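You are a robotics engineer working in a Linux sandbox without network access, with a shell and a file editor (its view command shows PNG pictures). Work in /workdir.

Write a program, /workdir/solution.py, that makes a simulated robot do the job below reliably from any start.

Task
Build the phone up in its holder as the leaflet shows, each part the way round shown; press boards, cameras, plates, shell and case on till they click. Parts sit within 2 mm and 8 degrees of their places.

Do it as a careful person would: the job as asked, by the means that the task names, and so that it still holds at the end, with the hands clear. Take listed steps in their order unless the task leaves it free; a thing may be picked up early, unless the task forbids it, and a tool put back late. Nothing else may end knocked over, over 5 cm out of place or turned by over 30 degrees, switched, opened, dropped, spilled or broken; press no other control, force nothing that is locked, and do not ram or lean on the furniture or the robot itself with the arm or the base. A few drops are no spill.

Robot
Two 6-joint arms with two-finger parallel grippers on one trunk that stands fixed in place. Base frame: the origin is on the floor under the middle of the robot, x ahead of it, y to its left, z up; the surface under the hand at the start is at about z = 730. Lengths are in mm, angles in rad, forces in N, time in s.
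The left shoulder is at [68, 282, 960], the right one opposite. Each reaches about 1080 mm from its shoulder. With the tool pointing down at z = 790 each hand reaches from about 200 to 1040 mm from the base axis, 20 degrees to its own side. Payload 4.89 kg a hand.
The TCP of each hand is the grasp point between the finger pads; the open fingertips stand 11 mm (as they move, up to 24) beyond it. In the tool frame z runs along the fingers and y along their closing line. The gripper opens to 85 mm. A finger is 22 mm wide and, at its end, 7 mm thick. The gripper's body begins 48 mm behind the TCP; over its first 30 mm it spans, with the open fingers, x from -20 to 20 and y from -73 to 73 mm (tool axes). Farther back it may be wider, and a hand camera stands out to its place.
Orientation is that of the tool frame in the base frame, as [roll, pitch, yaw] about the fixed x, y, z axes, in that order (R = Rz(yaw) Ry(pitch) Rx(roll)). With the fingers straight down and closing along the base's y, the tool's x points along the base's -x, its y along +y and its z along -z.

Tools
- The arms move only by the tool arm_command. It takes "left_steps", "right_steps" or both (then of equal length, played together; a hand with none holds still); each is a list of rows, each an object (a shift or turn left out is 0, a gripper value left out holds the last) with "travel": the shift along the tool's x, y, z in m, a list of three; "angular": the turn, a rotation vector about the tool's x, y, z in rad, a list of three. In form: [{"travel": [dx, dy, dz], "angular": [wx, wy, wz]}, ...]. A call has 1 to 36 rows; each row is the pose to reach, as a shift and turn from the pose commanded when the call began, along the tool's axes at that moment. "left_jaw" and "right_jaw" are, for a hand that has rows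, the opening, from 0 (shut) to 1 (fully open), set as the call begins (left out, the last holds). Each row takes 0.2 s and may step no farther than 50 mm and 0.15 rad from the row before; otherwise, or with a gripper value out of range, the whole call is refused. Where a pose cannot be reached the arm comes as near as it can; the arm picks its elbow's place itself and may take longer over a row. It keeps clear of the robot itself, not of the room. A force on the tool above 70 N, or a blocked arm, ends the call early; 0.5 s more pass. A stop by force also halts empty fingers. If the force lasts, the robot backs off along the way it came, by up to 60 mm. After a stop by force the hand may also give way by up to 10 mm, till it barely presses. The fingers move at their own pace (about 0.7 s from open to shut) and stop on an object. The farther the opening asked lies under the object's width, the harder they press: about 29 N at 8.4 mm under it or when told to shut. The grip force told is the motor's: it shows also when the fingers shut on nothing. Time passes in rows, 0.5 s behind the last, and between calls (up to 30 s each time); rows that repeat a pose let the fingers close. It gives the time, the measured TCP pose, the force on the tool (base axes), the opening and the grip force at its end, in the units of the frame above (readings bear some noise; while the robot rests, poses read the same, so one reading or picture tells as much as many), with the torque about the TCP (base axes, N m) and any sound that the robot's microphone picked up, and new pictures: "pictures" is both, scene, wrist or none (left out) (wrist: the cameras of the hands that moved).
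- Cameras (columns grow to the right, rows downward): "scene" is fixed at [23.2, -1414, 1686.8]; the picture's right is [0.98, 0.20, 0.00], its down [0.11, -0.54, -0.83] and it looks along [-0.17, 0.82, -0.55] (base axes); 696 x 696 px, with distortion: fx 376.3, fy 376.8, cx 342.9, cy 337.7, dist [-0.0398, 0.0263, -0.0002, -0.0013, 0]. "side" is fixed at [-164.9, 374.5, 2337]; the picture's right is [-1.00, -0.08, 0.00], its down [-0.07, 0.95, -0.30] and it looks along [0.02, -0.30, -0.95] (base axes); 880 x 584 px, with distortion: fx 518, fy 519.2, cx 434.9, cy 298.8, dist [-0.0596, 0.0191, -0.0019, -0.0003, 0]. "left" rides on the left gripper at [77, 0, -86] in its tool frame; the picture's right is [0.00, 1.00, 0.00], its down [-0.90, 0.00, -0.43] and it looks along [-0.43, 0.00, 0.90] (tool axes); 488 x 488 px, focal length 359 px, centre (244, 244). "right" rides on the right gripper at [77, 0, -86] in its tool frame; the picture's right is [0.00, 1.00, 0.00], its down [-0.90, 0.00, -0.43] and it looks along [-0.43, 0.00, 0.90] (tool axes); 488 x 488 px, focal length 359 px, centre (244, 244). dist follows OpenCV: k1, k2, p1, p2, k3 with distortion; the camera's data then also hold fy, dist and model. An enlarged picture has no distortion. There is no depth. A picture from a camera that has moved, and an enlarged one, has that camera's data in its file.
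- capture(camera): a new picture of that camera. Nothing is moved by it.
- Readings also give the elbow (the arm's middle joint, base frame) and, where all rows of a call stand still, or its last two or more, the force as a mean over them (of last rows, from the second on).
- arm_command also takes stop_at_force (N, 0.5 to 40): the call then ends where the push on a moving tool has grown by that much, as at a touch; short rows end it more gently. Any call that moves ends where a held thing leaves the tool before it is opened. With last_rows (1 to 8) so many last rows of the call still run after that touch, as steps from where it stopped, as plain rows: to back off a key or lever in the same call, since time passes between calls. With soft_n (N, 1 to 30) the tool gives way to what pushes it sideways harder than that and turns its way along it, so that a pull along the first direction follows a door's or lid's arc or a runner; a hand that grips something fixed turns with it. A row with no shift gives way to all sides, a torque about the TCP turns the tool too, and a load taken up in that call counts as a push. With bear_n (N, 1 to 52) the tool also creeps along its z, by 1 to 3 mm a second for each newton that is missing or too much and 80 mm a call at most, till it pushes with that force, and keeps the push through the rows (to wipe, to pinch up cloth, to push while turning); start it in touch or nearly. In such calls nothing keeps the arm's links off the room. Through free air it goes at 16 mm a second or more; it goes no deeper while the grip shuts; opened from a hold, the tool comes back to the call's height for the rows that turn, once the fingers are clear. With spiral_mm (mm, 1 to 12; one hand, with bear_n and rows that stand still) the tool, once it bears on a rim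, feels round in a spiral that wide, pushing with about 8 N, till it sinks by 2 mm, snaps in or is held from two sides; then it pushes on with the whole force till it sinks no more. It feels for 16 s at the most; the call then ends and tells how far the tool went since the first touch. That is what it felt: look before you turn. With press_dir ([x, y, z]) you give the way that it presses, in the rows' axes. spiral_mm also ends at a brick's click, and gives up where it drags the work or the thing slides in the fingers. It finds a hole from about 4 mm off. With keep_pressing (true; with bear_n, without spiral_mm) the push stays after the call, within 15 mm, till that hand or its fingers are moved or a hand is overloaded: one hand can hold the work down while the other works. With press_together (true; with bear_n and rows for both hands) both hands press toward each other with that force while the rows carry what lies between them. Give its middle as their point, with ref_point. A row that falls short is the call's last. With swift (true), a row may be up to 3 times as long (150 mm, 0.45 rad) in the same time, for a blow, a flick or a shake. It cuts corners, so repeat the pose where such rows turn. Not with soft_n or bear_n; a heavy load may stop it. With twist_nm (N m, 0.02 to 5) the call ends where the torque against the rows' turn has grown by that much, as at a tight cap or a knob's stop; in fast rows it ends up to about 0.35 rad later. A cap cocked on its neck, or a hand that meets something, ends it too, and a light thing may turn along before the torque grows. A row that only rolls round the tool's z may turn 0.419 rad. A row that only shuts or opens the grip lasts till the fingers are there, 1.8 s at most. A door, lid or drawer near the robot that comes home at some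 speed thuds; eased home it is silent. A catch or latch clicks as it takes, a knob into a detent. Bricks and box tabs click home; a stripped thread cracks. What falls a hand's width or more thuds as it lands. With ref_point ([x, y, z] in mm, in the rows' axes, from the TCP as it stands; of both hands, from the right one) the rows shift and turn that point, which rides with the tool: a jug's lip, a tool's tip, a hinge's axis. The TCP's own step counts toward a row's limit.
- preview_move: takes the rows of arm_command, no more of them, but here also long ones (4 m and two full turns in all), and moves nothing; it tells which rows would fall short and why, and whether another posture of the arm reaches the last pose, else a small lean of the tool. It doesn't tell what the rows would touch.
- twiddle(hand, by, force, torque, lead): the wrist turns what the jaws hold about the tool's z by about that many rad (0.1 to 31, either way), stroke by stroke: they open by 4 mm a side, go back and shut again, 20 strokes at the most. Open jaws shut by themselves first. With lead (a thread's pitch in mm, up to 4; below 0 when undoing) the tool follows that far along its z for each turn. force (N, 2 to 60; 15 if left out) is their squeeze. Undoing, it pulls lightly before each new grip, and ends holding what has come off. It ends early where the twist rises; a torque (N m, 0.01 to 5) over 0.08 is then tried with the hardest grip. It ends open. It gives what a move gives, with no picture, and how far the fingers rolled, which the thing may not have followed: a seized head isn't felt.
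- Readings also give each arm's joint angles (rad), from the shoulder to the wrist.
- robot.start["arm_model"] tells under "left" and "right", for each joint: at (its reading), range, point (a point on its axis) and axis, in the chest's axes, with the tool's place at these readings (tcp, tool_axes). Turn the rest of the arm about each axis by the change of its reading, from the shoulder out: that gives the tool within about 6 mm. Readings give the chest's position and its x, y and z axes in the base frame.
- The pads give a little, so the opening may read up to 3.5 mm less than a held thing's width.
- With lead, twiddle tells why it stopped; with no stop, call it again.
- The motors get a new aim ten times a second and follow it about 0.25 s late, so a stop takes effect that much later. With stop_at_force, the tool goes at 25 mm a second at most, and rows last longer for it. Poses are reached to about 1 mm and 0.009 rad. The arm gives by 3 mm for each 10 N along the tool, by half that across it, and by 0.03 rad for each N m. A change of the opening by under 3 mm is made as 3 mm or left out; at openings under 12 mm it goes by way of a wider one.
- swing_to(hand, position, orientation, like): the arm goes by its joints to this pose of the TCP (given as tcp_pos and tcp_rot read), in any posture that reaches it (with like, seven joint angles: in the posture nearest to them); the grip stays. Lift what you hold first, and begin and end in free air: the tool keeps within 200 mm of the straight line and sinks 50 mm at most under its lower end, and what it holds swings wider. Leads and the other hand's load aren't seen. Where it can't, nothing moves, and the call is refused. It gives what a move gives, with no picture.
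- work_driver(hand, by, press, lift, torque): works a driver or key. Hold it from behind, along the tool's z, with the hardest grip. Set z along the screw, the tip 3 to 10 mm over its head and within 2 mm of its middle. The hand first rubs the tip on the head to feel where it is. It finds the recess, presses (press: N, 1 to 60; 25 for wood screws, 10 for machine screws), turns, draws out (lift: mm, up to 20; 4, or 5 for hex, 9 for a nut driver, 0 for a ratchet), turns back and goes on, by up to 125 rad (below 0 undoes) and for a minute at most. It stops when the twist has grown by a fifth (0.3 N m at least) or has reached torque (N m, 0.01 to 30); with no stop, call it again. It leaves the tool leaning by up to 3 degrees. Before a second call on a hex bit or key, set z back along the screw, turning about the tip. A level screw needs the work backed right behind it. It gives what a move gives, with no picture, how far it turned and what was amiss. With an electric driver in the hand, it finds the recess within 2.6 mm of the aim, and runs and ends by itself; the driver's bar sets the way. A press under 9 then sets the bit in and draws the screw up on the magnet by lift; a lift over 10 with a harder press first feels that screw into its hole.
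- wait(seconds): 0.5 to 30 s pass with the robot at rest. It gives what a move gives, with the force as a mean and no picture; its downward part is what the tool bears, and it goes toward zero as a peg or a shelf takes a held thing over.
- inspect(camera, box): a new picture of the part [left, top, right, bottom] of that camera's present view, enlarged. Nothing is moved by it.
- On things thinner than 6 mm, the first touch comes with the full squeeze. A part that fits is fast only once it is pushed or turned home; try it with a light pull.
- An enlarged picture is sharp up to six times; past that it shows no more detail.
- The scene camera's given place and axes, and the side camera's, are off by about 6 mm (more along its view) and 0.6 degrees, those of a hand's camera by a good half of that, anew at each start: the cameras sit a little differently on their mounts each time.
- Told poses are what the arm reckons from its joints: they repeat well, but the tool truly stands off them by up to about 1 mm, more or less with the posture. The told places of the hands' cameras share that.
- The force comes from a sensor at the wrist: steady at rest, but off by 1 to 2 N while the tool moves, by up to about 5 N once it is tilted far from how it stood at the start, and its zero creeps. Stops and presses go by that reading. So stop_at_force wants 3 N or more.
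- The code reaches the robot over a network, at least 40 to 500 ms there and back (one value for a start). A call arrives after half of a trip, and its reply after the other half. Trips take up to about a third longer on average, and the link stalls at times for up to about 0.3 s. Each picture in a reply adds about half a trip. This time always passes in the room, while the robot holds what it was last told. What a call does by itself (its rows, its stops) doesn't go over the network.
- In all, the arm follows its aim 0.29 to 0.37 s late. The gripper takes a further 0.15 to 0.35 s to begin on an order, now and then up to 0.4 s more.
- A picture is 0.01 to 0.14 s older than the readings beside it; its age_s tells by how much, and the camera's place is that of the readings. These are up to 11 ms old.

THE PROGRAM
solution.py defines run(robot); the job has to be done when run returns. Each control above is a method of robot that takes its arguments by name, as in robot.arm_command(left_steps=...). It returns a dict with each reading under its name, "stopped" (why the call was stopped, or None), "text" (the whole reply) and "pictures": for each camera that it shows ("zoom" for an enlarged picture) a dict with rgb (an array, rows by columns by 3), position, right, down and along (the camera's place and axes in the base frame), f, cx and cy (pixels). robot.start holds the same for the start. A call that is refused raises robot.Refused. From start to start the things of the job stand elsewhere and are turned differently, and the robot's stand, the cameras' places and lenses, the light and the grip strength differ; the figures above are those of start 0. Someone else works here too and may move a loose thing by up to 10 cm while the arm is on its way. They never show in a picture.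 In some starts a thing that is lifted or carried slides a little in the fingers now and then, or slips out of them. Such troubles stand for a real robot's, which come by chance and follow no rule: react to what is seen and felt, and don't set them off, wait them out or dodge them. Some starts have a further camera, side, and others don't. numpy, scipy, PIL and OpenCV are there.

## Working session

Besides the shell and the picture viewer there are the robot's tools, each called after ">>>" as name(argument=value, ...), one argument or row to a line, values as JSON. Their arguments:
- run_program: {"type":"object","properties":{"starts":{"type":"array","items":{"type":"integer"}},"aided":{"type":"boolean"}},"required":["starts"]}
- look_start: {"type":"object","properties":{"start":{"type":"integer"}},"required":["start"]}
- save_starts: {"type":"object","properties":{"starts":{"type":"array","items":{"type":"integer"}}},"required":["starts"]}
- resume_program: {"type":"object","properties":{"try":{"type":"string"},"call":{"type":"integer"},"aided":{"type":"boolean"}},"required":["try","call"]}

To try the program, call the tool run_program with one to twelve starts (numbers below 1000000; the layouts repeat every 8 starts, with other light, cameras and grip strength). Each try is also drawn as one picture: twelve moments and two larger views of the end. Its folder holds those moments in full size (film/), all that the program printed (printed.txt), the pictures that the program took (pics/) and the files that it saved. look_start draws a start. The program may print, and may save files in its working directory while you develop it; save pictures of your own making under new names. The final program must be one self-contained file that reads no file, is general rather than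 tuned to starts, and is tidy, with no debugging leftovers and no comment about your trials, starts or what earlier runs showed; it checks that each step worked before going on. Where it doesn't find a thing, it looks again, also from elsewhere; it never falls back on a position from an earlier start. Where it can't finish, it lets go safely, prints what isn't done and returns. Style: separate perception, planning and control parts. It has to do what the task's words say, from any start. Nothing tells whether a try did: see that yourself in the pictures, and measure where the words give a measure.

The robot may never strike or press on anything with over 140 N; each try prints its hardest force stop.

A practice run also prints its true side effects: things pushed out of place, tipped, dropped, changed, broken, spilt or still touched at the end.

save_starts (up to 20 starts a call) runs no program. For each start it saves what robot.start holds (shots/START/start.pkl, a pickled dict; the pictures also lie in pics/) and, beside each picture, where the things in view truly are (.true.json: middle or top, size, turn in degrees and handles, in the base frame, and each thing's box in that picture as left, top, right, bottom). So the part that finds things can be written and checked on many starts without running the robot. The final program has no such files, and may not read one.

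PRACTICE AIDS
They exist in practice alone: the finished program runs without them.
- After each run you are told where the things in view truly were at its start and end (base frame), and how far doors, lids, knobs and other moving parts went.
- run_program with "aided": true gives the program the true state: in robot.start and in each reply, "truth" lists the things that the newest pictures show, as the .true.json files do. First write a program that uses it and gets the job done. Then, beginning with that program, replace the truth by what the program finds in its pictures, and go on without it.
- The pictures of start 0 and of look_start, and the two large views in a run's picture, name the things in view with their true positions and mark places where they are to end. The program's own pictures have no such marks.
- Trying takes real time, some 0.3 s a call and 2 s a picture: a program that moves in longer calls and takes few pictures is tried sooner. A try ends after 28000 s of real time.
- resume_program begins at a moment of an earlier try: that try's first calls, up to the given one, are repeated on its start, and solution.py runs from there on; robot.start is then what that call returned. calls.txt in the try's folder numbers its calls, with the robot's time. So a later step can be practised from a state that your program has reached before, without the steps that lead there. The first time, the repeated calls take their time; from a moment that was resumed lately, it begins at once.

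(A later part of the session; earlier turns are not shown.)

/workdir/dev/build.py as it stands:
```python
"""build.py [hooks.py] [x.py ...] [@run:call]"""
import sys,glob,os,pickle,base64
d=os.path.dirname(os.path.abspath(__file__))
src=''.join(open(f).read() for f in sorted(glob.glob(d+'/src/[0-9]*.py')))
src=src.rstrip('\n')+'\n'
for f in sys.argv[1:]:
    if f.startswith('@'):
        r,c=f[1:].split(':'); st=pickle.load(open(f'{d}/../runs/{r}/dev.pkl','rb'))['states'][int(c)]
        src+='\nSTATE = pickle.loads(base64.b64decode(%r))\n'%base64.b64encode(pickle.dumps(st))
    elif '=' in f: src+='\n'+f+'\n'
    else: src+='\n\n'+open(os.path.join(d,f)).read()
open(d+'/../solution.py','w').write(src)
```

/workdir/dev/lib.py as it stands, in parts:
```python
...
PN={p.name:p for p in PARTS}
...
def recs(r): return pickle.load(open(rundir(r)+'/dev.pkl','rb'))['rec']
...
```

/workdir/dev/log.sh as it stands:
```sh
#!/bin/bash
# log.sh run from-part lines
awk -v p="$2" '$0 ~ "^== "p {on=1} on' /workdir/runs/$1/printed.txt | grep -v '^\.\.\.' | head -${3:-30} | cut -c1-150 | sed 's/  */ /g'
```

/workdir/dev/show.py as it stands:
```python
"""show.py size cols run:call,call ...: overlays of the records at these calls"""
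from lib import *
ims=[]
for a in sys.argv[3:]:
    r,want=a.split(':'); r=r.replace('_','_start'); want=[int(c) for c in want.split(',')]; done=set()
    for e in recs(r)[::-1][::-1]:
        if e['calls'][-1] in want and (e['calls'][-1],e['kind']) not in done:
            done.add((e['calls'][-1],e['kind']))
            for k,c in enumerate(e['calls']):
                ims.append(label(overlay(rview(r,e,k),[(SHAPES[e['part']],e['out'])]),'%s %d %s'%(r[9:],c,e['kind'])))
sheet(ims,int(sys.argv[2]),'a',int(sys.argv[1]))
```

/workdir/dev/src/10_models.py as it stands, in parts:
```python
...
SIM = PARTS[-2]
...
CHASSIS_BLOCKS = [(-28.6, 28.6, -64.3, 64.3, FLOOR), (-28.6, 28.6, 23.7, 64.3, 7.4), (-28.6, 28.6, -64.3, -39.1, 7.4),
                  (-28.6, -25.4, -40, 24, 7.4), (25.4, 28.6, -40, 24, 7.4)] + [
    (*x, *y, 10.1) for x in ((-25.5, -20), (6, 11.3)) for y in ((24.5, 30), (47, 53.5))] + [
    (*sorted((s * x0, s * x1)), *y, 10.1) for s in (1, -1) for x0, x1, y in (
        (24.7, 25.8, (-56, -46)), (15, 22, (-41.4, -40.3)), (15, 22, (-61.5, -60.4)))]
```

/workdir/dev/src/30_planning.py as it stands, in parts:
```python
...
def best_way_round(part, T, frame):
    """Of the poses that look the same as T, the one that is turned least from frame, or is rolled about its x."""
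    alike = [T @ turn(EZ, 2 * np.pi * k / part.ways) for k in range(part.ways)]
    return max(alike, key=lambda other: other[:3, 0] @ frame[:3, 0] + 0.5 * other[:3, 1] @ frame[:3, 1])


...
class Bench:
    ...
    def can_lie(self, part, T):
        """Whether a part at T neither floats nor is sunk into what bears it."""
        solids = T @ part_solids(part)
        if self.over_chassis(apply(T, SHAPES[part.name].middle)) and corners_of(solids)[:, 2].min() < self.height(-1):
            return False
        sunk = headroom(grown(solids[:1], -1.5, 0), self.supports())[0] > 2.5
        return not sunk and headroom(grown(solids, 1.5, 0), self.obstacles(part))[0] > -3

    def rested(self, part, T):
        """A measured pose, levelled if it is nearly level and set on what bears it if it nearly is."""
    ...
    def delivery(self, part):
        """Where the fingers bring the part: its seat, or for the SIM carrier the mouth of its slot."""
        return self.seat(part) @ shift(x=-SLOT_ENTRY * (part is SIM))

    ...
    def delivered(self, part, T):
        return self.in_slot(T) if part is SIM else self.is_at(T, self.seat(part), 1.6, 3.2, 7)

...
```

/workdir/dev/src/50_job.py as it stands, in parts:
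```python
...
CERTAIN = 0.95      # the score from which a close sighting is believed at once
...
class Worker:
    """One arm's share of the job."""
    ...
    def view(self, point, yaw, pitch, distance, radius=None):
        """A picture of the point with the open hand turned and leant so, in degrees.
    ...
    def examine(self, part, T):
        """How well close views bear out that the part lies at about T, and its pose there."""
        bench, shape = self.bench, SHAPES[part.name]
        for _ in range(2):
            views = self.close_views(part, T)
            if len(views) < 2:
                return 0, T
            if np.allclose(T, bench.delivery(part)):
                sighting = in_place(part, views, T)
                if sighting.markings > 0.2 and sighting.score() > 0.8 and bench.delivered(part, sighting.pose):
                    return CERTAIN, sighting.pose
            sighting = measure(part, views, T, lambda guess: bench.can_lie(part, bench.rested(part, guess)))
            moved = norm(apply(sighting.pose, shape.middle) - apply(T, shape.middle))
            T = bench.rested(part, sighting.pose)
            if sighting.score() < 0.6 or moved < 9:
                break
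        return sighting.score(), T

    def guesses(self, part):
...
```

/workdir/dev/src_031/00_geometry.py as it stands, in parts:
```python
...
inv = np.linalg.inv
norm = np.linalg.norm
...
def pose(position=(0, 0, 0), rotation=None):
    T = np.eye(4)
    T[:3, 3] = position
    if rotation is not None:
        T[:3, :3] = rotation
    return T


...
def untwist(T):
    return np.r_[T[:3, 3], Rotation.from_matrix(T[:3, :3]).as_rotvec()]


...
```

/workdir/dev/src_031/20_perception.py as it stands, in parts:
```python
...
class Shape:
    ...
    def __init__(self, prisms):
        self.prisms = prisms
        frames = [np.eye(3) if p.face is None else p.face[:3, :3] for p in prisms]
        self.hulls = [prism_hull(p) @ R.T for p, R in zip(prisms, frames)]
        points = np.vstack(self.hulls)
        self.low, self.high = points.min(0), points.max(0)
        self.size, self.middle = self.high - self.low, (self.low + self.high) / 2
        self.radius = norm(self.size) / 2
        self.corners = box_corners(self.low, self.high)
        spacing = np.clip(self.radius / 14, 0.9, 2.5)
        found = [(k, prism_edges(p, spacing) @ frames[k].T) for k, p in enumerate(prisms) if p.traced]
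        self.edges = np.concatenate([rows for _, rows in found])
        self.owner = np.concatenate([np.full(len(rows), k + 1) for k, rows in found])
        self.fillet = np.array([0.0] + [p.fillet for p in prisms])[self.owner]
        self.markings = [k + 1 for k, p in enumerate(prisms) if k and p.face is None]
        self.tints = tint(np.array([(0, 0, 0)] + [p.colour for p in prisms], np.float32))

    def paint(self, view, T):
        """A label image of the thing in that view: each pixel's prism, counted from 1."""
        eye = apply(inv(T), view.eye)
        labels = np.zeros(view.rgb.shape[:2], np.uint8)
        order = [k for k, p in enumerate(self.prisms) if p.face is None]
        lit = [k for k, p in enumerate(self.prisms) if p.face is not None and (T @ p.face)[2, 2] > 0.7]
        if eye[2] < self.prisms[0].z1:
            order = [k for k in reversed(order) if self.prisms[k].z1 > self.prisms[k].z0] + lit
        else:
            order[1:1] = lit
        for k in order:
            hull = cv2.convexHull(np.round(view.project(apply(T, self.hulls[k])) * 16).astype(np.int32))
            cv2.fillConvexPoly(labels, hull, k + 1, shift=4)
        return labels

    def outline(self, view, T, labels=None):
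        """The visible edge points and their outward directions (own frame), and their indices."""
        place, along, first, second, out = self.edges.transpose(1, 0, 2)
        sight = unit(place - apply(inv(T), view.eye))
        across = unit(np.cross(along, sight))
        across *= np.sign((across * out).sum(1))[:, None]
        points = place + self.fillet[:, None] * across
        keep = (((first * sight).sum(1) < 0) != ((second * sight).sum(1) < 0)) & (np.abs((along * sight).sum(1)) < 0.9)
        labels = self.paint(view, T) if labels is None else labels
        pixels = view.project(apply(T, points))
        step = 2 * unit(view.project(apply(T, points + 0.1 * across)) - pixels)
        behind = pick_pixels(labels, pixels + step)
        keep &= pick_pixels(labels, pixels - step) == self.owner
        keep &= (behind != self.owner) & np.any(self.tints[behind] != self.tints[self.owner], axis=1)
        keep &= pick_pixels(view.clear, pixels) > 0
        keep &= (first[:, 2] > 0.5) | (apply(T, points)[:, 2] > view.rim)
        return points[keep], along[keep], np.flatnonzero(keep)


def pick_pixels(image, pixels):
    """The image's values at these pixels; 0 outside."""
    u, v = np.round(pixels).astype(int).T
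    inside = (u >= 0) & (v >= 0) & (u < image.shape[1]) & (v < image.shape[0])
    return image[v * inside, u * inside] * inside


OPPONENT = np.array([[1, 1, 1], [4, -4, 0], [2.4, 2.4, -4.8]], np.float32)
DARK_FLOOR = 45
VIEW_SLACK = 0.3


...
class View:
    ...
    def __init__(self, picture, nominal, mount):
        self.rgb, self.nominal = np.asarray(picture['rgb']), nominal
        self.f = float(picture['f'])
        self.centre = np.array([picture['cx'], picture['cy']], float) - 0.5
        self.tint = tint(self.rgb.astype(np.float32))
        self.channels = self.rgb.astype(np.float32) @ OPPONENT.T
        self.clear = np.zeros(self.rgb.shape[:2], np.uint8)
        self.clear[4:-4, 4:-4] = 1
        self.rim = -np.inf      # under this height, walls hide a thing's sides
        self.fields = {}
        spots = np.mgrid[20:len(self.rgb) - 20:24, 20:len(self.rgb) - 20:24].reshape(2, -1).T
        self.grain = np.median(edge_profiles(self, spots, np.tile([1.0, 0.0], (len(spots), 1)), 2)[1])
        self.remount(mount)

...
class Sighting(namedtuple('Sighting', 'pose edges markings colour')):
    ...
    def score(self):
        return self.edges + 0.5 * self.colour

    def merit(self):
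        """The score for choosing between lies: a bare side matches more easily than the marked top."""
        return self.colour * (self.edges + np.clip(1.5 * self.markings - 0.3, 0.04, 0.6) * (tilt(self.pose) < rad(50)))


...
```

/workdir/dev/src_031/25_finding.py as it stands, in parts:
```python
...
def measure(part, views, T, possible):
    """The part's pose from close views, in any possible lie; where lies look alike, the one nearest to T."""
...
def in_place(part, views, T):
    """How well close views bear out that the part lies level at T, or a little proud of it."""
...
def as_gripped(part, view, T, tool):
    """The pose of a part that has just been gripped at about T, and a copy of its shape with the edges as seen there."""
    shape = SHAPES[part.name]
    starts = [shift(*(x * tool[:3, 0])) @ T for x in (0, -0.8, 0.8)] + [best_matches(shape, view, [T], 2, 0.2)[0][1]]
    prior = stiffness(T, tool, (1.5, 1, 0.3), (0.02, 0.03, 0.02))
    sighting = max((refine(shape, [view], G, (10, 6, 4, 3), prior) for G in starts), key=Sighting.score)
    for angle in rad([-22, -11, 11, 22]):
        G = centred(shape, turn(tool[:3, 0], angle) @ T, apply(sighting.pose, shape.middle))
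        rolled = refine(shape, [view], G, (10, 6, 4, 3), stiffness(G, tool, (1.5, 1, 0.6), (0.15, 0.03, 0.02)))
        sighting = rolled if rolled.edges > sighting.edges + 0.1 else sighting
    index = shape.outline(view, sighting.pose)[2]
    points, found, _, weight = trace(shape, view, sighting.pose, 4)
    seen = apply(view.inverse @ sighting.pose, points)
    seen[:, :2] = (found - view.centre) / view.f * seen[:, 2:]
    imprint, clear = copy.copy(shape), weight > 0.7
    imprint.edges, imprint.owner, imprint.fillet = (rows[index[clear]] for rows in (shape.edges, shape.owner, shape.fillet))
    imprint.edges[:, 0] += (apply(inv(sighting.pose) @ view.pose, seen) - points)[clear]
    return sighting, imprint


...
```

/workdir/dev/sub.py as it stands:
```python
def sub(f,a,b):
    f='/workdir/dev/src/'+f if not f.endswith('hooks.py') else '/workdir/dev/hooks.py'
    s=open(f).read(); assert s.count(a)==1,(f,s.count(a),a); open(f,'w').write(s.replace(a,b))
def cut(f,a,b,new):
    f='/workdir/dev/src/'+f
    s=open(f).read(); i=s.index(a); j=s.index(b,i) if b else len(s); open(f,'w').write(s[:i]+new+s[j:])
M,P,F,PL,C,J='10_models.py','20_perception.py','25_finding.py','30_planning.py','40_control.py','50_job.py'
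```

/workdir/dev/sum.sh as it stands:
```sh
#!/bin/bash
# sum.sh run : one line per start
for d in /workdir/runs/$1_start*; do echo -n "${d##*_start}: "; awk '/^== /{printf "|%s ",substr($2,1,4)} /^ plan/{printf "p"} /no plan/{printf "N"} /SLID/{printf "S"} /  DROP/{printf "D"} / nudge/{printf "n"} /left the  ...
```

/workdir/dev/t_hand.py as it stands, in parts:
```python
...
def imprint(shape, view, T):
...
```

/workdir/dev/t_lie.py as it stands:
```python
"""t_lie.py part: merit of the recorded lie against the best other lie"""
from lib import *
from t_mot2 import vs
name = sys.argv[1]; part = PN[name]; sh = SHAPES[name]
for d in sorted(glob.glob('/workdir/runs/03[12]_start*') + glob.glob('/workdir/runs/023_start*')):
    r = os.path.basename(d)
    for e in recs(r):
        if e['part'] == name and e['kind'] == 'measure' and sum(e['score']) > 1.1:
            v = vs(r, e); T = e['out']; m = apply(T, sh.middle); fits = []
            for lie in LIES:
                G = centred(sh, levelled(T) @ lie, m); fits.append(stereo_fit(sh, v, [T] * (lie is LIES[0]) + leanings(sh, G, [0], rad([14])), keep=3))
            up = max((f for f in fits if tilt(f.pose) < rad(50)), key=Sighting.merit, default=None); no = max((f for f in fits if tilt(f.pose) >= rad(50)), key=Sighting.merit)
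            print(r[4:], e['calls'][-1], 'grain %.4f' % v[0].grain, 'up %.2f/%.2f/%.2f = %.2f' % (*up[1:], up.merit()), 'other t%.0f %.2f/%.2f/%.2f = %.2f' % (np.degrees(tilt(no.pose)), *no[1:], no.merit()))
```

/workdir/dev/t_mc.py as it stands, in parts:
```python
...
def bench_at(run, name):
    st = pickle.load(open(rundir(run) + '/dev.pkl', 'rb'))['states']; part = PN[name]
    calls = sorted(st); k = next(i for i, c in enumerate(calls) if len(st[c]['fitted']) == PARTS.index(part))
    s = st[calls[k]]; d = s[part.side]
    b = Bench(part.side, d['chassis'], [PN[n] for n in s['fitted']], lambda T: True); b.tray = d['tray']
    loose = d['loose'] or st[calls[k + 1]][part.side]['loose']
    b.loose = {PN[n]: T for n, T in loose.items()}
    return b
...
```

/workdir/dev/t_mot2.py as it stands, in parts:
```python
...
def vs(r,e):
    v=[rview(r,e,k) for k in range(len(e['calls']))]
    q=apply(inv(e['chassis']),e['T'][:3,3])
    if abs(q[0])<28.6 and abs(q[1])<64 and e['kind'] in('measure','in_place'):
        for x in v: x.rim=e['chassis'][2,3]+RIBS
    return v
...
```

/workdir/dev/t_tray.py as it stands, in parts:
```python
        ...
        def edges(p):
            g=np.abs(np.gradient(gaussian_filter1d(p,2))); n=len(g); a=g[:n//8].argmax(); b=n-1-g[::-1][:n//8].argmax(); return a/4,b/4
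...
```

```bash
cd /workdir/dev && cat > /tmp/e.py <<'E'
import sys; sys.path.insert(0,'/workdir/dev')
from sub import *
sub(P, """        keep &= pick_pixels(view.clear, pixels) > 0
        keep &= (first""", """        keep &= pick_pixels(view.clear, pixels) > 0
        keep &= (pick_pixels(view.burnt, pixels) == 0) | (np.minimum(self.tints[behind, 0], self.tints[self.owner, 0]) < PALE)
        keep &= (first""")
sub(P, """DARK_FLOOR = 45
""", """DARK_FLOOR = 45
PALE = 6.3          # an edge between two tints that are brighter than this vanishes where a picture is burnt out
""")
sub(P, """        self.rim = -np.inf """, """        self.burnt = cv2.erode((self.rgb.min(2) > 248).astype(np.uint8), np.ones((3, 3), np.uint8))
        self.rim = -np.inf """)
E
python3 /tmp/e.py; cat > t_inp.py <<'E'
from lib import *
from t_mot2 import vs
from t_mc import bench_at
S = {}
for d in sorted(sum((glob.glob('/workdir/runs/%s' % g) for g in sys.argv[1:]), [])):
    r = os.path.basename(d)
    for e in recs(r):
        if e['kind'] == 'in_place':
            part = PN[e['part']]; v = vs(r, e); b = bench_at(r, part.name)
            if part is SIM:
                for x in v: x.rim = -np.inf
            a = in_place(part, v, e['T']); ok = a.markings > 0.2 and a.score() > 0.8 and b.delivered(part, a.pose)
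            if a.edges > 0.85: continue
            f = measure(part, v, e['T'], lambda g: b.can_lie(part, b.rested(part, g))); fd = b.delivered(part, best_way_round(part, f.pose, b.chassis))
            S.setdefault(part.name, []).append((a.edges, f.edges - a.edges, f.merit() - a.merit()))
            if not (ok and fd):
                x = untwist(inv(e['T']) @ best_way_round(part, f.pose, b.chassis))
                print(r, e['calls'][-1], part.name[:8], 'in %.2f/%.2f/%.2f' % a[1:], ok, 'free %.2f/%.2f/%.2f' % f[1:], fd, x[:3].round(1), 't%.0f' % np.degrees(norm(x[3:])), 'dm %.2f' % (f.merit() - a.merit()), flush=True)
for k, a in S.items(): print(k, len(a), np.median(a, 0), np.max(a, 0))
E
(python3 t_inp.py '031_start4*' > /tmp/a1.txt 2>&1 & (python3 t_lie.py 'vibration motor' | tail -9; python3 t_inp.py '028_start[1237]' 028_start14) > /tmp/a2.txt 2>&1; wait); cat /tmp/a1.txt /tmp/a2.txt
```

```text
Traceback (most recent call last):
  File "/workdir/dev/t_inp.py", line 2, in <module>
    from t_mot2 import vs
  File "/workdir/dev/t_mot2.py", line 3, in <module>
    name=sys.argv[1]; part=PN[name]; sh=SHAPES[name]
                           ~~^^^^^^
KeyError: '031_start4*'
start46 157 grain 0.0030 up 0.77/0.81/0.85 = 1.17 other t180 0.76/0.00/0.83 = 0.63
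start47 157 grain 0.0051 up 0.75/0.69/0.87 = 1.18 other t180 0.81/0.00/0.88 = 0.71
start1 101 grain 0.0044 up 0.78/0.57/0.85 = 1.12 other t180 0.92/0.00/0.86 = 0.79
start1 124 grain 0.0030 up 0.91/0.81/0.58 = 0.88 other t166 0.88/0.00/0.67 = 0.59
start1 136 grain 0.0031 up 0.74/0.41/0.71 = 0.76 other t166 0.79/0.00/0.64 = 0.51
start1 140 grain 0.0033 up 0.78/0.66/0.62 = 0.86 other t166 0.84/0.00/0.70 = 0.59
start1 151 grain 0.0029 up 0.83/0.57/0.58 = 0.80 other t166 0.91/0.00/0.68 = 0.62
start1 155 grain 0.0030 up 0.75/0.28/0.71 = 0.62 other t166 0.78/0.00/0.66 = 0.51
start1 164 grain 0.0029 up 0.82/0.61/0.61 = 0.87 other t175 0.91/0.00/0.68 = 0.62
Traceback (most recent call last):
  File "/workdir/dev/t_inp.py", line 2, in <module>
    from t_mot2 import vs
  File "/workdir/dev/t_mot2.py", line 3, in <module>
    name=sys.argv[1]; part=PN[name]; sh=SHAPES[name]
                           ~~^^^^^^
KeyError: '028_start[1237]'
```

```bash
cd /workdir/dev && sed -i 's/^name=sys.argv\[1\]; part=PN\[name\]; sh=SHAPES\[name\]/if __name__=="__main__": name=sys.argv[1]; part=PN[name]; sh=SHAPES[name]/' t_mot2.py && (python3 t_inp.py '031_start4*' > /tmp/a1.txt 2>&1 & python3 t_inp.py '028_start[1237]' 028_start14 > /tmp/a2.txt 2>&1; wait); cat /tmp/a1.txt /tmp/a2.txt
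```

```text
031_start41 132 large ca in 0.63/0.61/0.81 True free 0.65/0.55/0.83 False [-0.9 -0.5  3.1] t12 dm -0.02
031_start42 201 vibratio in 0.64/0.43/0.66 True free 0.80/0.00/0.74 False [ 4.2 -2.8  2.5] t159 dm -0.06
031_start42 373 board sh in 0.61/0.61/0.77 True free 0.88/0.88/0.88 False [5.1 0.9 0.6] t3 dm 0.37
031_start43 179 vibratio in 0.68/0.51/0.70 True free 0.65/0.30/0.80 False [-1.2 -0.1  1.4] t13 dm -0.16
031_start44 179 vibratio in 0.55/0.46/0.76 True free 0.59/0.39/0.76 False [-1.  -0.4  3.4] t1 dm -0.05
031_start46 179 vibratio in 0.75/0.72/0.70 True free 0.64/0.37/0.79 False [-1.5  0.1  1.9] t14 dm -0.24
large camera 8 [ 0.67 -0.02 -0.03] [0.74 0.03 0.01]
small camera 6 [0.83 0.   0.01] [0.83 0.09 0.04]
vibration motor 8 [ 0.71 -0.   -0.04] [ 0.76  0.16 -0.  ]
charging board 7 [ 0.74 -0.01 -0.02] [0.78 0.02 0.01]
SIM carrier 7 [ 0.83 -0.03  0.07] [0.84 0.   0.12]
board shield 1 [0.61 0.26 0.37] [0.61 0.26 0.37]
loudspeaker 1 [ 0.83 -0.02 -0.01] [ 0.83 -0.02 -0.01]
battery 2 [ 0.83 -0.   -0.01] [ 0.84  0.   -0.  ]
028_start1 335 charging in 0.41/0.41/0.57 False free 0.70/0.70/0.63 False [-0.5  2.3  3.9] t25 dm 0.40
028_start2 177 large ca in 0.68/0.61/0.86 True free 0.61/0.53/0.87 False [-1.6  0.6  3.9] t14 dm -0.15
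028_start2 245 vibratio in 0.63/0.52/0.83 True free 0.66/0.46/0.82 False [-1.3  0.   0.6] t14 dm -0.06
028_start3 308 vibratio in 0.56/0.33/0.66 True free 0.79/0.00/0.76 False [-0.2 -0.3  7.1] t180 dm 0.10
large camera 5 [ 0.67 -0.02 -0.02] [0.71 0.04 0.01]
small camera 3 [ 0.84  0.   -0.01] [0.84 0.01 0.03]
vibration motor 5 [0.63 0.03 0.09] [0.65 0.23 0.15]
charging board 6 [0.71 0.02 0.  ] [0.74 0.29 0.4 ]
loudspeaker 1 [ 0.85 -0.01 -0.02] [ 0.85 -0.01 -0.02]
SIM carrier 4 [ 0.8  -0.    0.01] [0.84 0.12 0.03]
main board 2 [0.85 0.   0.  ] [0.85 0.   0.01]
earpiece 1 [0.83 0.11 0.06] [0.83 0.11 0.06]
```

```bash
cd /workdir/dev && cat > /tmp/e.py <<'E'
import sys; sys.path.insert(0,'/workdir/dev')
from sub import *
cut(J, "            if np.allclose(T, bench.delivery(part)):\n                sighting = in_place", "            moved = norm(", """            sighting = measure(part, views, T, lambda guess: bench.can_lie(part, bench.rested(part, guess)))
            if np.allclose(T, bench.delivery(part)):
                seated = in_place(part, views, T)
                shows = seated.markings > 0.2 and seated.score() > 0.8 and seated.merit() > sighting.merit() - 0.22
                if shows and bench.delivered(part, seated.pose):
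                    return CERTAIN, seated.pose
""")
E
python3 /tmp/e.py; sed -n '205,226p' ../runs/031_start46/calls.txt | cut -c1-80; python3 build.py hooks.py @031_start46:184
```

```text
205 336.2 s inspect
206 337.8 s arm_command
207 342.7 s arm_command
208 344.9 s arm_command
209 346.3 s arm_command
210 349.9 s arm_command
211 350.0 s inspect
212 352.3 s arm_command
213 352.5 s inspect
214 355.6 s arm_command
215 355.7 s inspect
216 362.6 s arm_command
217 362.7 s inspect
218 366.4 s arm_command
219 366.5 s inspect
220 368.8 s arm_command
221 369.0 s inspect
222 372.1 s arm_command
223 372.2 s inspect
224 378.8 s arm_command
225 378.9 s inspect
226 381.2 s arm_command
```

>>> resume_program(
  try="031_start46",
  call=223,
)

```text
start 46: the program ran to its end; ended at 1109 s after 440 calls; force stops 0; side effects: none; picture: runs/033_start46/film.png
truly, at the start (base frame, mm): earpiece middle [622.0, 241.0, 736.0], turned 91.0 degrees; loudspeaker middle [445.0, 238.0, 736.0], turned -91.0 degrees; lithium battery middle [630.0, -165.0, 743.0], turned -90.0 degrees; sim carrier middle [632.0, -249.0, 741.0], turned -95.0 degrees; main board middle [540.0, 194.0, 741.0], turned -91.0 degrees; board shield middle [613.0, 195.0, 741.0], turned -91.0 degrees; large camera middle [440.0, 195.0, 744.0], turned -90.0 degrees; small camera middle [530.0, 140.0, 743.0], turned -90.0 degrees; charging board middle [620.0, 140.0, 742.0], turned -90.0 degrees; antenna plate middle [530.0, 255.0, 741.0], turned -90.0 degrees; rear shell middle [440.0, -200.0, 743.0], turned -90.0 degrees; bumper case middle [528.0, -204.0, 745.0], turned -86.0 degrees; precision driver middle [662.0, 351.0, 795.0], turned -90.0 degrees; precision driver middle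 [626.0, 351.0, 795.0], turned -90.0 degrees; precision driver middle [662.0, 387.0, 795.0], turned -90.0 degrees; precision driver middle [626.0, 387.0, 795.0], turned -90.0 degrees
truly, at the end (base frame, mm): earpiece middle [580.0, 58.0, 756.0], turned -90.0 degrees; loudspeaker middle [592.0, -50.0, 756.0], turned -90.0 degrees; lithium battery middle [580.0, -7.0, 756.0], turned -90.0 degrees; sim carrier middle [563.0, 39.0, 753.0], turned -90.0 degrees; main board middle [573.0, 39.0, 757.0], turned -89.0 degrees; board shield middle [573.0, 39.0, 760.0], turned -89.0 degrees; large camera middle [599.0, 54.0, 757.0], turned -90.0 degrees; charging board middle [567.0, -51.0, 755.0], turned -90.0 degrees; antenna plate middle [580.0, -51.0, 760.0], turned -90.0 degrees; rear shell middle [580.0, 0.0, 759.0], turned -90.0 degrees; bumper case middle [580.0, 0.0, 758.0], turned -90.0 degrees; precision driver middle [626.0, 387.0, 795.0], turned -90.0 degrees; precision driver middle [626.0, 423.0, 795.0], turned -90.0 degrees; precision driver middle [626.0, 351.0, 795.0], turned -90.0 degrees; precision driver middle [626.0, 459.0, 795.0], turned -90.0 degrees; precision driver middle [662.0, 387.0, 795.0], turned -90.0 degrees
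                                                                                                                                                                                                                                                                                                                                                                                                                                                                                                                                                                                                                                                                                                                                                                                                                                                                                                                                                                                                                                                                                                                                                                                                                                                                                                                                                                                                                                                                                                                                                                                                                                                                                                                                                                                                                                                                                                                                                                                                                                                                                                                                                                                                                                                                                                                                                                                                                                                                                                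                                                                                                  .
```

```bash
cd /workdir && bash dev/sum.sh 033; bash dev/log.sh 033_start46 earp 22 | grep -v "follow\|in_hand"
```

```text
46: |earp NnNnppSp.|char p*|loud pp.|batt p.|boar p*|ante p*|rear p.*|SIM p>-1|bump p.* [624,51]
== earpiece (call 187, cpu 1)
 #193 measure 0.81/0.52/0.77 [-43.1 244. -12.6] [89. 15.4 15.4]
 no plan
 nudge (array([ 0. , -4. , 3.6]), 0, array([ 27.7, -11.5, 0. ]))
 #198 dragged [ 2.31 -0.96 0. ] F [ 0.7 -1.1 2.8]
 #204 measure 0.81/0.51/0.79 [-43. 243.9 -13.2] [89. 15.5 15.5]
 no plan
 nudge (array([ 0. , -4. , 3.6]), 0, array([ -6.1, -14.8, 0. ]))
 #209 dragged [ -6.12 -14.78 0. ] F [-0.3 -0.4 0.1]
 #215 measure 0.95/0.00/0.88 [-40.4 234.6 -11.1] [-177.3 -17.4 0.5]
 #219 measure 0.93/0.00/0.85 [-40.4 234.4 -11.2] [-177.2 -17.4 -0.1]
 plan 8.3 w 15.2 bite 3.8 slack 2.5 at [ 0. -4.1 -4.3] pick -79/55 -> [-142. 195. -6.] -0/-35
 #232 gripped 0.85/0.25 [-0.37 -0.03 -0.11] [-0.6 -0.1 0.2] open 15.4
 drop 0.0 left 0.1 [-0.6 -1.9 3.8] [0.31 0.11 0.57]
 #248 measure 0.85/0.00/0.79 [-141.7 196. -6.1] [69.4 69. 69. ]
 plan 5.1 w 15.2 bite 6.8 slack 2.5 at [ 0. -1.1 0.5] pick -0/50 -> [-139. 140. -10.] -90/-40
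 #262 gripped 0.66/0.27 [ 0.36 0.31 -0.13] [ 0.1 -0.3 -0. ] open 15.4
 drop 0.0 left -0.0 [ 1.1 2.2 -1.3] [ 0.04 -0.29 0.02]
```

```bash
cd /workdir/dev
python3 build.py hooks.py stress.py "FLIP=('board shield','antenna plate','SIM carrier')" "DROP=0.5" "ONLY=('main board','large camera','small camera','vibration motor','earpiece','charging board','loudspeaker','battery','rear shell','bumper case')" "SEED=5"
```

```text
(no output)
```

>>> run_program(
  starts=[8,10,13,15],
  aided=true,
)

```text
start 8: the program ran to its end; ended at 3886 s after 1841 calls; force stops 0; side effects: none; picture: runs/034_start8/film.png
truly, at the start (base frame, mm): earpiece middle [583.0, 247.0, 736.0], turned -97.0 degrees; loudspeaker middle [481.0, 217.0, 736.0], turned -92.0 degrees; lithium battery middle [630.0, -165.0, 743.0], turned -90.0 degrees; sim carrier middle [630.0, -250.0, 741.0], turned -90.0 degrees; main board middle [530.0, 195.0, 741.0], turned -90.0 degrees; board shield middle [602.0, 197.0, 739.0], turned -95.0 degrees; large camera middle [440.0, 195.0, 744.0], turned -90.0 degrees; small camera middle [530.0, 140.0, 743.0], turned -90.0 degrees; charging board middle [606.0, 156.0, 739.0], turned -92.0 degrees; antenna plate middle [530.0, 255.0, 741.0], turned -90.0 degrees; rear shell middle [440.0, -200.0, 743.0], turned -90.0 degrees; bumper case middle [536.0, -212.0, 745.0], turned -96.0 degrees; precision driver middle [662.0, 351.0, 795.0], turned -90.0 degrees; precision driver middle [626.0, 351.0, 795.0], turned -90.0 degrees; precision driver middle [662.0, 387.0, 795.0], turned -90.0 degrees; precision driver middle [626.0, 387.0, 795.0], turned -90.0 degrees
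truly, at the end (base frame, mm): earpiece middle [581.0, 58.0, 756.0], turned -90.0 degrees; loudspeaker middle [592.0, -50.0, 756.0], turned -90.0 degrees; lithium battery middle [580.0, -7.0, 756.0], turned -91.0 degrees; sim carrier middle [633.0, -251.0, 741.0], turned -88.0 degrees; main board middle [573.0, 39.0, 757.0], turned -89.0 degrees; board shield middle [440.0, 258.0, 741.0], turned -90.0 degrees; large camera middle [599.0, 54.0, 757.0], turned -90.0 degrees; small camera middle [599.0, 40.0, 756.0], turned -90.0 degrees; charging board middle [567.0, -50.0, 755.0], turned -90.0 degrees; antenna plate middle [535.0, 254.0, 741.0], turned -90.0 degrees; rear shell middle [580.0, 0.0, 759.0], turned -90.0 degrees; bumper case middle [580.0, 0.0, 758.0], turned -90.0 degrees; precision driver middle [626.0, 387.0, 795.0], turned -90.0 degrees; precision driver middle [626.0, 423.0, 795.0], turned -90.0 degrees; precision driver middle [626.0, 351.0, 795.0], turned -90.0 degrees; precision driver middle [626.0, 459.0, 795.0], turned -90.0 degrees
                                                                                                                                                                                                                                                                                                                                                                                                                                                                                                                                                                                                                                                                                                                                                                                                                                                                                                                                                                                                                                                                                                                                                                                                                                                                                                                                                                          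                                                                                                                                                                                                                                                                                                                                                                                                                                                                                                                                                                                                                                                                                                                                                                                                                                                                                                                                                                                                                                                                                                                                                                                                                        .

start 10: the program ran to its end; ended at 3210 s after 1751 calls; force stops 0; side effects: none; picture: runs/034_start10/film.png
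truly, at the start (base frame, mm): vibration motor middle [440.0, 140.0, 743.0], turned -90.0 degrees; earpiece middle [585.0, 151.0, 736.0], turned -110.0 degrees; loudspeaker middle [480.0, 189.0, 736.0], turned -81.0 degrees; lithium battery middle [630.0, -165.0, 743.0], turned -90.0 degrees; sim carrier middle [634.0, -238.0, 737.0], turned -104.0 degrees; main board middle [549.0, 197.0, 740.0], turned -84.0 degrees; board shield middle [620.0, 195.0, 741.0], turned -90.0 degrees; large camera middle [440.0, 195.0, 744.0], turned -90.0 degrees; small camera middle [530.0, 140.0, 743.0], turned -90.0 degrees; charging board middle [620.0, 140.0, 742.0], turned -90.0 degrees; antenna plate middle [549.0, 255.0, 741.0], turned -90.0 degrees; rear shell middle [440.0, -200.0, 743.0], turned -90.0 degrees; bumper case middle [535.0, -200.0, 745.0], turned -90.0 degrees; precision driver middle [626.0, 351.0, 795.0], turned -90.0 degrees; precision driver middle [662.0, 351.0, 795.0], turned -90.0 degrees; precision driver middle [626.0, 387.0, 795.0], turned -90.0 degrees
truly, at the end (base frame, mm): vibration motor middle [599.0, 30.0, 756.0], turned -90.0 degrees; earpiece middle [580.0, 57.0, 756.0], turned -92.0 degrees; loudspeaker middle [592.0, -51.0, 756.0], turned -90.0 degrees; lithium battery middle [580.0, -8.0, 756.0], turned -90.0 degrees; sim carrier middle [563.0, 39.0, 753.0], turned -90.0 degrees; main board middle [573.0, 39.0, 757.0], turned -90.0 degrees; board shield middle [441.0, 258.0, 741.0], turned 90.0 degrees; large camera middle [564.0, 136.0, 740.0], turned 91.0 degrees; small camera middle [599.0, 40.0, 756.0], turned -89.0 degrees; charging board middle [567.0, -51.0, 755.0], turned -90.0 degrees; antenna plate middle [532.0, 258.0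, 741.0], turned -90.0 degrees; rear shell middle [580.0, 0.0, 759.0], turned -90.0 degrees; bumper case middle [580.0, 0.0, 758.0], turned -90.0 degrees; precision driver middle [626.0, 387.0, 795.0], turned -90.0 degrees; precision driver middle [626.0, 423.0, 795.0], turned -90.0 degrees; precision driver middle [626.0, 351.0, 795.0], turned -90.0 degrees
                                                                                                                                                                                                                                                                                                                                                                                                                                                                                                                                                                                                                                                                                                                                                                                                                                                                                                                                                                                                                                                                                                                                                                                                                                                                                                                                                                                                                                                                                                                                                                                                                                                                                                                                                                                                                                                                                                                                                                                                                                                                                                                       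                                                                                                                                                                                                                                                                                                                                                                                                                                                                           .

start 13: the program ran to its end; ended at 4436 s after 2611 calls; force stops 0; side effects: none; picture: runs/034_start13/film.png
truly, at the start (base frame, mm): earpiece middle [607.0, 250.0, 738.0], turned -61.0 degrees; loudspeaker middle [475.0, 192.0, 736.0], turned -97.0 degrees; lithium battery middle [630.0, -165.0, 743.0], turned -90.0 degrees; sim carrier middle [630.0, -250.0, 741.0], turned -90.0 degrees; main board middle [530.0, 177.0, 739.0], turned -91.0 degrees; board shield middle [620.0, 179.0, 738.0], turned -94.0 degrees; large camera middle [440.0, 195.0, 744.0], turned -90.0 degrees; small camera middle [530.0, 140.0, 743.0], turned -90.0 degrees; charging board middle [620.0, 140.0, 742.0], turned -90.0 degrees; antenna plate middle [530.0, 255.0, 741.0], turned -90.0 degrees; rear shell middle [440.0, -200.0, 743.0], turned -90.0 degrees; bumper case middle [535.0, -200.0, 745.0], turned -90.0 degrees; precision driver middle [626.0, 351.0, 795.0], turned -90.0 degrees; precision driver middle [626.0, 387.0, 795.0], turned -90.0 degrees; precision driver middle [662.0, 351.0, 795.0], turned -90.0 degrees; precision driver middle [662.0, 387.0, 795.0], turned -90.0 degrees
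truly, at the end (base frame, mm): earpiece middle [580.0, 58.0, 756.0], turned -90.0 degrees; loudspeaker middle [592.0, -50.0, 756.0], turned -89.0 degrees; lithium battery middle [580.0, -7.0, 756.0], turned -90.0 degrees; sim carrier middle [631.0, -251.0, 741.0], turned 90.0 degrees; main board middle [573.0, 39.0, 757.0], turned -90.0 degrees; board shield middle [573.0, 39.0, 760.0], turned 90.0 degrees; small camera middle [599.0, 40.0, 756.0], turned 176.0 degrees; charging board middle [567.0, -50.0, 755.0], turned -90.0 degrees; antenna plate middle [454.0, 26.0, 731.0], turned -58.0 degrees; rear shell middle [580.0, 0.0, 759.0], turned -89.0 degrees; bumper case middle [580.0, 0.0, 758.0], turned -90.0 degrees; precision driver middle [626.0, 387.0, 795.0], turned -90.0 degrees; precision driver middle [626.0, 423.0, 795.0], turned -90.0 degrees; precision driver middle [626.0, 351.0, 795.0], turned -90.0 degrees; precision driver middle [626.0, 459.0, 795.0], turned -90.0 degrees; bit ring middle [435.0, 405.0, 741.0], turned -90.0 degrees
                                                                                                                                                                                                                                                                                                                                                                                                                                                                                                                                                                                                                                                                                                                                                                                                                                                                                                                                                                                                                                                                                                                                                                                                                                                                                                                                                                                 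                                                                                                                                                                                                                                                                                                                                                                                                                                                                                                                                                                                                                                                                                                                                                                                                                                                                                                                                                                                                                                                                                                                                                                                                                 .

start 15: the program ran to its end; ended at 6367 s after 3149 calls; force stops 0; side effects: none; picture: runs/034_start15/film.png
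truly, at the start (base frame, mm): earpiece middle [631.0, 241.0, 736.0], turned -119.0 degrees; lithium battery middle [630.0, -165.0, 743.0], turned -90.0 degrees; sim carrier middle [636.0, -251.0, 741.0], turned -93.0 degrees; main board middle [529.0, 195.0, 741.0], turned -88.0 degrees; board shield middle [618.0, 197.0, 741.0], turned -87.0 degrees; charging board middle [578.0, 149.0, 735.0], turned -80.0 degrees; antenna plate middle [530.0, 255.0, 741.0], turned -90.0 degrees; rear shell middle [440.0, -200.0, 743.0], turned -90.0 degrees; bumper case middle [541.0, -203.0, 745.0], turned -93.0 degrees; precision driver middle [662.0, 351.0, 795.0], turned -90.0 degrees; precision driver middle [626.0, 351.0, 795.0], turned -90.0 degrees; precision driver middle [662.0, 387.0, 795.0], turned -90.0 degrees; precision driver middle [626.0, 387.0, 795.0], turned -90.0 degrees; precision driver middle [662.0, 423.0, 795.0], turned -90.0 degrees; precision driver middle [626.0, 423.0, 795.0], turned -90.0 degrees; precision driver middle [626.0, 459.0, 795.0], turned -90.0 degrees
truly, at the end (base frame, mm): earpiece middle [580.0, 57.0, 756.0], turned -90.0 degrees; lithium battery middle [580.0, -7.0, 756.0], turned -90.0 degrees; sim carrier middle [630.0, -256.0, 739.0], turned 90.0 degrees; main board middle [555.0, 103.0, 733.0], turned -88.0 degrees; board shield middle [391.0, 49.0, 731.0], turned -5.0 degrees; charging board middle [602.0, 170.0, 735.0], turned 98.0 degrees; antenna plate middle [461.0, 1.0, 731.0], turned -88.0 degrees; rear shell middle [580.0, 0.0, 759.0], turned -90.0 degrees; bumper case middle [580.0, 0.0, 758.0], turned -90.0 degrees; precision driver middle [626.0, 387.0, 795.0], turned -90.0 degrees; precision driver middle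 [626.0, 424.0, 795.0], turned -90.0 degrees; precision driver middle [626.0, 351.0, 795.0], turned -90.0 degrees; precision driver middle [626.0, 459.0, 795.0], turned -90.0 degrees; spare bit middle [548.0, 392.0, 748.0], turned -90.0 degrees; precision driver middle [662.0, 386.0, 795.0], turned -90.0 degrees; bit ring middle [435.0, 405.0, 741.0], turned -90.0 degrees
                                                                                                                                                                                                                                                                                                                                                                                                                                                                                                                                                                                                                                                                                                                                                                                                                                                                                                                                                                                                                                                                                                                                                                                                                                                                                                                                                                                                                                                                                                                                                                                                                                                                                                                                                                                                                                                                                                                                                                                                                                                                                                         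                                                                                                                                                                                                                                                                                                                                                                                                                                                                                         .
```

```bash
cd /workdir; bash dev/sum.sh 034; grep -h "^Trying" runs/034_start*/printed.txt | sort | uniq -c | sort -rn | head -20
```

```text
10: |main ppD!p*|larg pD!p!NnNn!Nn!p!Nn!Nn!Nn!Nn!Nn!Nn!Nn!Nn!Nn!Nn!Nn!Nn! GAVEUP |smal pD!*|vibr p.|earp p!p!p!p.|char p*|loud p.|batt p.|flip p|boar pS!pL!p!pLp!p!p!p!p!p!p!p!p!p!p!p!p!p! GAVEUP |flip p|ante p!pLp!p!p!p!p!p!p!pL!p!p!p!p!p!p!p!p! GAVEUP |rear p.*|flip pppLpL|SIM pL!pp>15>-1|bump p.* [1751,269]
13: |main pp*|larg pL!pD!*|smal pD!pp*|vibr pD!p.|earp ppD!pS!pppp.|char p*|loud p.|batt pL!p.|flip ppLpp|boar pL!pL!pLSpSp!p!p!p!p!p!pL!pp*|flip p|ante p!pS!pp!p!p!p!p!p!p!p!p!p!p!p!p!p!p! GAVEUP |rear p.*|flip p|SIM pL!pL!pL!pLLS!pLSpLp!p!p!p!p!p!p!p!p!pL!pLp! GAVEUP |bump p.* [2611,465]
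15: |main pD! GAVEUP |larg p*|smal pD!pL!p*|vibr p.|earp pD!pppp!NnNnNnNnp!ppSp.|char pD!p!p!p!p!p!p!p!p!p!p!p!p!p!p!p!p!p! GAVEUP |loud pD!.|batt pD!p.|flip p|boar pS!p!pp!p!p!p!p!p!p!pL!p!p!p!p!p!p!pL! GAVEUP |flip p|ante p!pS!pLS!pSp!p!p!p!p!p!p!p!p!p!p!p!p!p! GAVEUP |rear p.*|flip pSpLpLp|SIM pp!p!p!p!p!p!p!p!p!p!p!p!p!p!pL!p!p! GAVEUP |bump pD!p.* [3149,603]
8: |main pD!pp*|larg p*|smal p*|vibr p.|earp p.|char pp*|loud p.|batt p.|flip p|boar pp!p!p!p!p!p!p!p!p!p!p!p!p!p!p!p!p! GAVEUP |flip pS|ante pp!p!p!p!pL!p!p!pL!p!p!p!p!p!p!p!p!p! GAVEUP |rear p.*|flip p|SIM p!p!pp!p!pL!p!p!p!p!p!p!p!p!p!p!p!p! GAVEUP |bump p.* [1841,168]
     58 Trying again: the board shield is not seen in the fingers.
     33 Trying again: the SIM carrier is not seen in the fingers.
     29 Trying again: the antenna plate is not seen in the fingers.
     28 Trying again: the antenna plate no longer lies where it was.
     17 Trying again: the charging board is not seen in the fingers.
     14 Trying again: there is no way to get at the large camera.
     13 Trying again: the left arm was injected drop.
      8 Trying again: the antenna plate lies askew between the fingers.
      8 Trying again: the SIM carrier is not seen between the fingers.
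      3 Trying again: the fingers met something beside the earpiece.
      3 Trying again: the fingers did not close on the SIM carrier.
      2 Trying again: the right arm was injected drop.
      2 Trying again: the fingers did not close on the earpiece.
      2 Trying again: the fingers did not close on the antenna plate.
      2 Trying again: the SIM carrier no longer lies where it was.
      2 Trying again: the SIM carrier lies askew between the fingers.
      1 Trying again: the right arm was stopped in row 9 (right hand): the held thing left the tool.
      1 Trying again: the right arm was stopped in row 30 (right hand): the held thing left the tool.
      1 Trying again: the left arm was stopped in row 7 (left hand): the held thing left the tool.
      1 Trying again: the left arm was stopped in row 34 (left hand): the held thing left the tool.
```

```bash
cd /workdir
bash dev/log.sh 034_start8 'board sh' 32
```

```text
== board shield (call 428, cpu 68)
 #435 measure 0.59/0.00/0.89 [-106.2 -10.3 -19.5] [-168. -64.6 -0. ]
 #439 measure 0.81/0.00/0.92 [-106.2 -10.5 -20. ] [-168. -64.7 -0. ]
 plan 11.5 w 26.1 bite 0.5 slack 2.5 at [-10.5 0. -3.3] pick 42/20 -> [-140. 255. -9.] -0/20
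 #442 follow 0.97/0.89 [ 0.02 -0.24 0.05] [ 0. 0.3 -0.1] open 31.2
 #449 gripped 0.69/0.87 [0.3 0.12 0.16] [ 0.2 0.9 -0.1] open 25.5
 #452 in_hand 0.95 open 25.5
 drop 0.0 left 0.3 [0.9 0.2 0.6] [ 0.27 0.01 -0.27]
 #463 measure 0.94/0.00/0.92 [-139.8 254.5 -9.2] [180. -0.1 0. ]
 plan 6.4 w 26.1 bite 7.1 slack 2.5 at [-3.5 0. -1.9] pick -0/55 -> [-95. 0. -4.] -0/-50
 #471 follow 0.91/0.90 [0.35 0.08 0.38] [ 0.2 -1. 0.1] open 31.5
 #476 gripped 0.69/0.86 [-0.23 0.32 0.22] [0.9 0.7 0. ] open 26.1
 #479 in_hand 0.00 open 26.1
 #479 T: tcp-aim [-0.22 0.06 0.67] F [0.4 0.4 0.5] open 26.1 
Trying again: the board shield is not seen in the fingers.
 #491 measure 0.93/0.00/0.87 [-139.5 254.5 -9.2] [180. -0.3 0. ]
 plan 7.8 w 26.1 bite 7.2 slack 2.5 at [ 0. 0. -1.9] pick -0/55 -> [-95. 0. -4.] -0/-50
 #496 follow 0.93/0.90 [ 0.4 -0.21 0.53] [ 0.1 0.7 -0.1] open 31.2
 #501 gripped 0.62/0.89 [-0.06 -0.11 0.25] [-0.9 0. -0.9] open 26.1
 #504 in_hand 0.00 open 26.1
 #504 T: tcp-aim [ 0.38 -0.26 -0.06] F [0.6 1. 0.4] open 26.1 
Trying again: the board shield is not seen in the fingers.
 #516 measure 0.93/0.00/0.90 [-139.5 254.4 -9. ] [180. 0.2 0. ]
 plan 7.9 w 34.1 bite 7.0 slack 2.5 at [ 0. -0.7 -1.9] pick -90/55 -> [-95. 0. -7.] -0/-50
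 #520 follow 0.76/0.78 [0.27 0.44 0.32] [ 0.5 0.2 -0.2] open 39.3
 #525 gripped 0.70/0.71 [-0. 0.1 0.4] [ 0.3 -0.6 -0.1] open 33.9
 #529 in_hand 0.00 open 33.9
 #529 T: tcp-aim [-0.22 0.01 0.2 ] F [0. 1.6 0. ] open 33.9 
Trying again: the board shield is not seen in the fingers.
 #542 measure 0.92/0.00/0.89 [-139.5 254.1 -9. ] [180. 0.1 0. ]
 plan 9.0 w 26.1 bite 7.1 slack 2.5 at [-3.5 0. -1.9] pick -0/55 -> [-95. 0. -4.] -0/-50
 #545 follow 0.95/0.87 [ 0.38 -0.11 0.51] [0.2 0.8 0.1] open 30.9
```

```bash
cd /workdir && cat > /tmp/e.py <<'E'
import sys; sys.path.insert(0,'/workdir/dev')
from sub import *
sub(P, """        lit = [k for k, p in enumerate(self.prisms) if p.face is not None and (T @ p.face)[2, 2] > 0.7]
""", """        up = T[2, :3] if self.up is None else self.up
        lit = [k for k, p in enumerate(self.prisms) if p.face is not None and up @ p.face[:3, 2] > 0.7]
""")
sub(P, """        self.prisms = prisms
""", """        self.prisms = prisms
        self.up = None      # if set, the faces show that did while this direction of its own frame was up
""")
sub(F, """    imprint.edges[:, 0] += """, """    imprint.up = sighting.pose[2, :3]
    imprint.edges[:, 0] += """)
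E
python3 /tmp/e.py; bash dev/log.sh 034_start13 'antenna' 48 | grep -v "T: tcp"
```

```text
== antenna plate (call 1265, cpu 205)
 #1273 measure 0.96/0.00/0.97 [-113.9 -0.5 -18.9] [180. -2.4 0. ]
 #1277 measure 0.96/0.00/0.96 [-114. -0.6 -19.3] [180. -2.5 0. ]
 plan 11.1 w 18.8 bite 0.5 slack 2.5 at [10.5 0. -3.3] pick -2/-20 -> [-49. 255. -9.] 0/-20
 #1280 follow 0.98/0.65 [ 0.21 -0.05 -0.09] [-0.1 0.4 -0.1] open 23.6
 #1287 gripped 0.82/0.52 [ 0.26 0.06 -0.16] [-0. 0.4 0.1] open 18.1
 #1290 in_hand 0.23 open 17.7
Trying again: the antenna plate is not seen in the fingers.
 #1302 measure 0.96/0.00/0.95 [-114.1 -0.8 -18.9] [180. -2.5 0. ]
 plan 11.1 w 18.8 bite 0.5 slack 2.5 at [-10.5 0. -3.3] pick -2/20 -> [-49. 255. -9.] 0/20
 #1305 follow 0.98/0.91 [0.27 0.1 0.1 ] [-0.1 0.8 -0. ] open 23.6
 #1312 gripped 0.75/0.77 [-0.08 0.11 0.18] [0. 1. 0.8] open 18.1
 #1315 in_hand 0.43 SLID [-0.69 -4.51 2.97] 7.8 open 18.1
Trying again: the antenna plate is not seen in the fingers.
 #1327 measure 0.95/0.00/0.95 [-114.1 -0.9 -18.9] [180. -3.7 0. ]
 plan 11.8 w 49.0 bite 0.5 slack 2.5 at [ 0. -10.5 -3.3] pick 88/-20 -> [-49. 255. -9.] 90/-20
 #1330 follow 0.95/0.76 [ 0.18 -0.03 -0.12] [ 0.1 -0.1 -0.2] open 54.3
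 #1337 gripped 0.87/0.50 [ 0.05 -0.6 -0.38] [ 0. -0.3 -0.1] open 47.7
 #1340 in_hand 0.73 open 47.7
 drop 0.0 left 0.2 [-0.1 -0.4 -0.1] [-0.11 0.21 -0.24]
 #1351 measure 0.19/0.00/0.30 [-40.2 252.7 -7. ] [127.3 127.2 0. ]
 #1359 measure 0.71/0.00/0.93 [-130. 303.2 -15.2] [-172. 0.1 -0.2]
 #1364 measure 0.71/0.00/0.91 [-123.3 303.1 -15.3] [-172.4 0. 0.1]
 plan 1.1 w 49.0 bite 3.3 slack 2.5 at [ 0. -0. 3.3] pick 90/-8 -> [-49. 255. -9.] 90/0
 #1367 follow 0.79/0.38 [-6.01 1.92 -0.1 ] [-5. -0.1 -0.2] open 54.3
Trying again: the antenna plate no longer lies where it was.
 #1378 measure 0.60/0.00/0.82 [-128.8 304.2 -17.7] [-169.2 0.1 -0.1]
 plan 9.7 w 49.0 bite 2.3 slack 2.5 at [ 0. -12.6 0.3] pick 90/-23 -> [-49. 255. -9.] 90/-12
 #1381 follow 0.37/0.35 [-3.91 0.6 0.13] [-0.2 0. -0. ] open 54.3
Trying again: the antenna plate no longer lies where it was.
 #1392 measure 0.60/0.00/0.83 [-135. 304.5 -18.3] [-168.6 0. 0. ]
 plan 10.3 w 49.0 bite 2.4 slack 2.5 at [ 0. -11.9 0.3] pick 90/-23 -> [-49. 255. -9.] 90/-12
 #1395 follow 0.38/0.41 [-4.89 0.58 0.12] [-0. 0. -0.1] open 54.3
Trying again: the antenna plate no longer lies where it was.
 #1404 measure 0.19/0.19/0.29 [-125.8 302.3 -14.1] [ 5.4 -9.7 -3.2]
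 #1415 measure 0.60/0.00/0.84 [-172.9 304.2 -17.9] [-168.3 -0. 0.1]
 plan 9.3 w 49.0 bite 2.7 slack 2.5 at [ 0. -13.3 0.7] pick 90/-24 -> [-49. 255. -9.] 90/-12
 #1419 follow 0.36/0.38 [-3.09 0.57 0.12] [ 0. 0. -0.1] open 54.3
Trying again: the antenna plate no longer lies where it was.
 #1430 measure 0.00/0.00/0.00 [-170.2 300.7 -10. ] [-180. 0. -0.]
 #1438 measure 0.58/0.00/0.88 [-182.1 303.5 -15.9] [-146.3 -0. -0.1]
 #1446 measure 0.36/0.00/0.74 [-171.8 304.4 -19.7] [-180. 0.1 -0. ]
```

```bash
cd /workdir && python3 dev/show.py 400 4 034_13:1287,1290,1312,1315,1337,1340,1351,1364,1367
```

```text
(no output)
```

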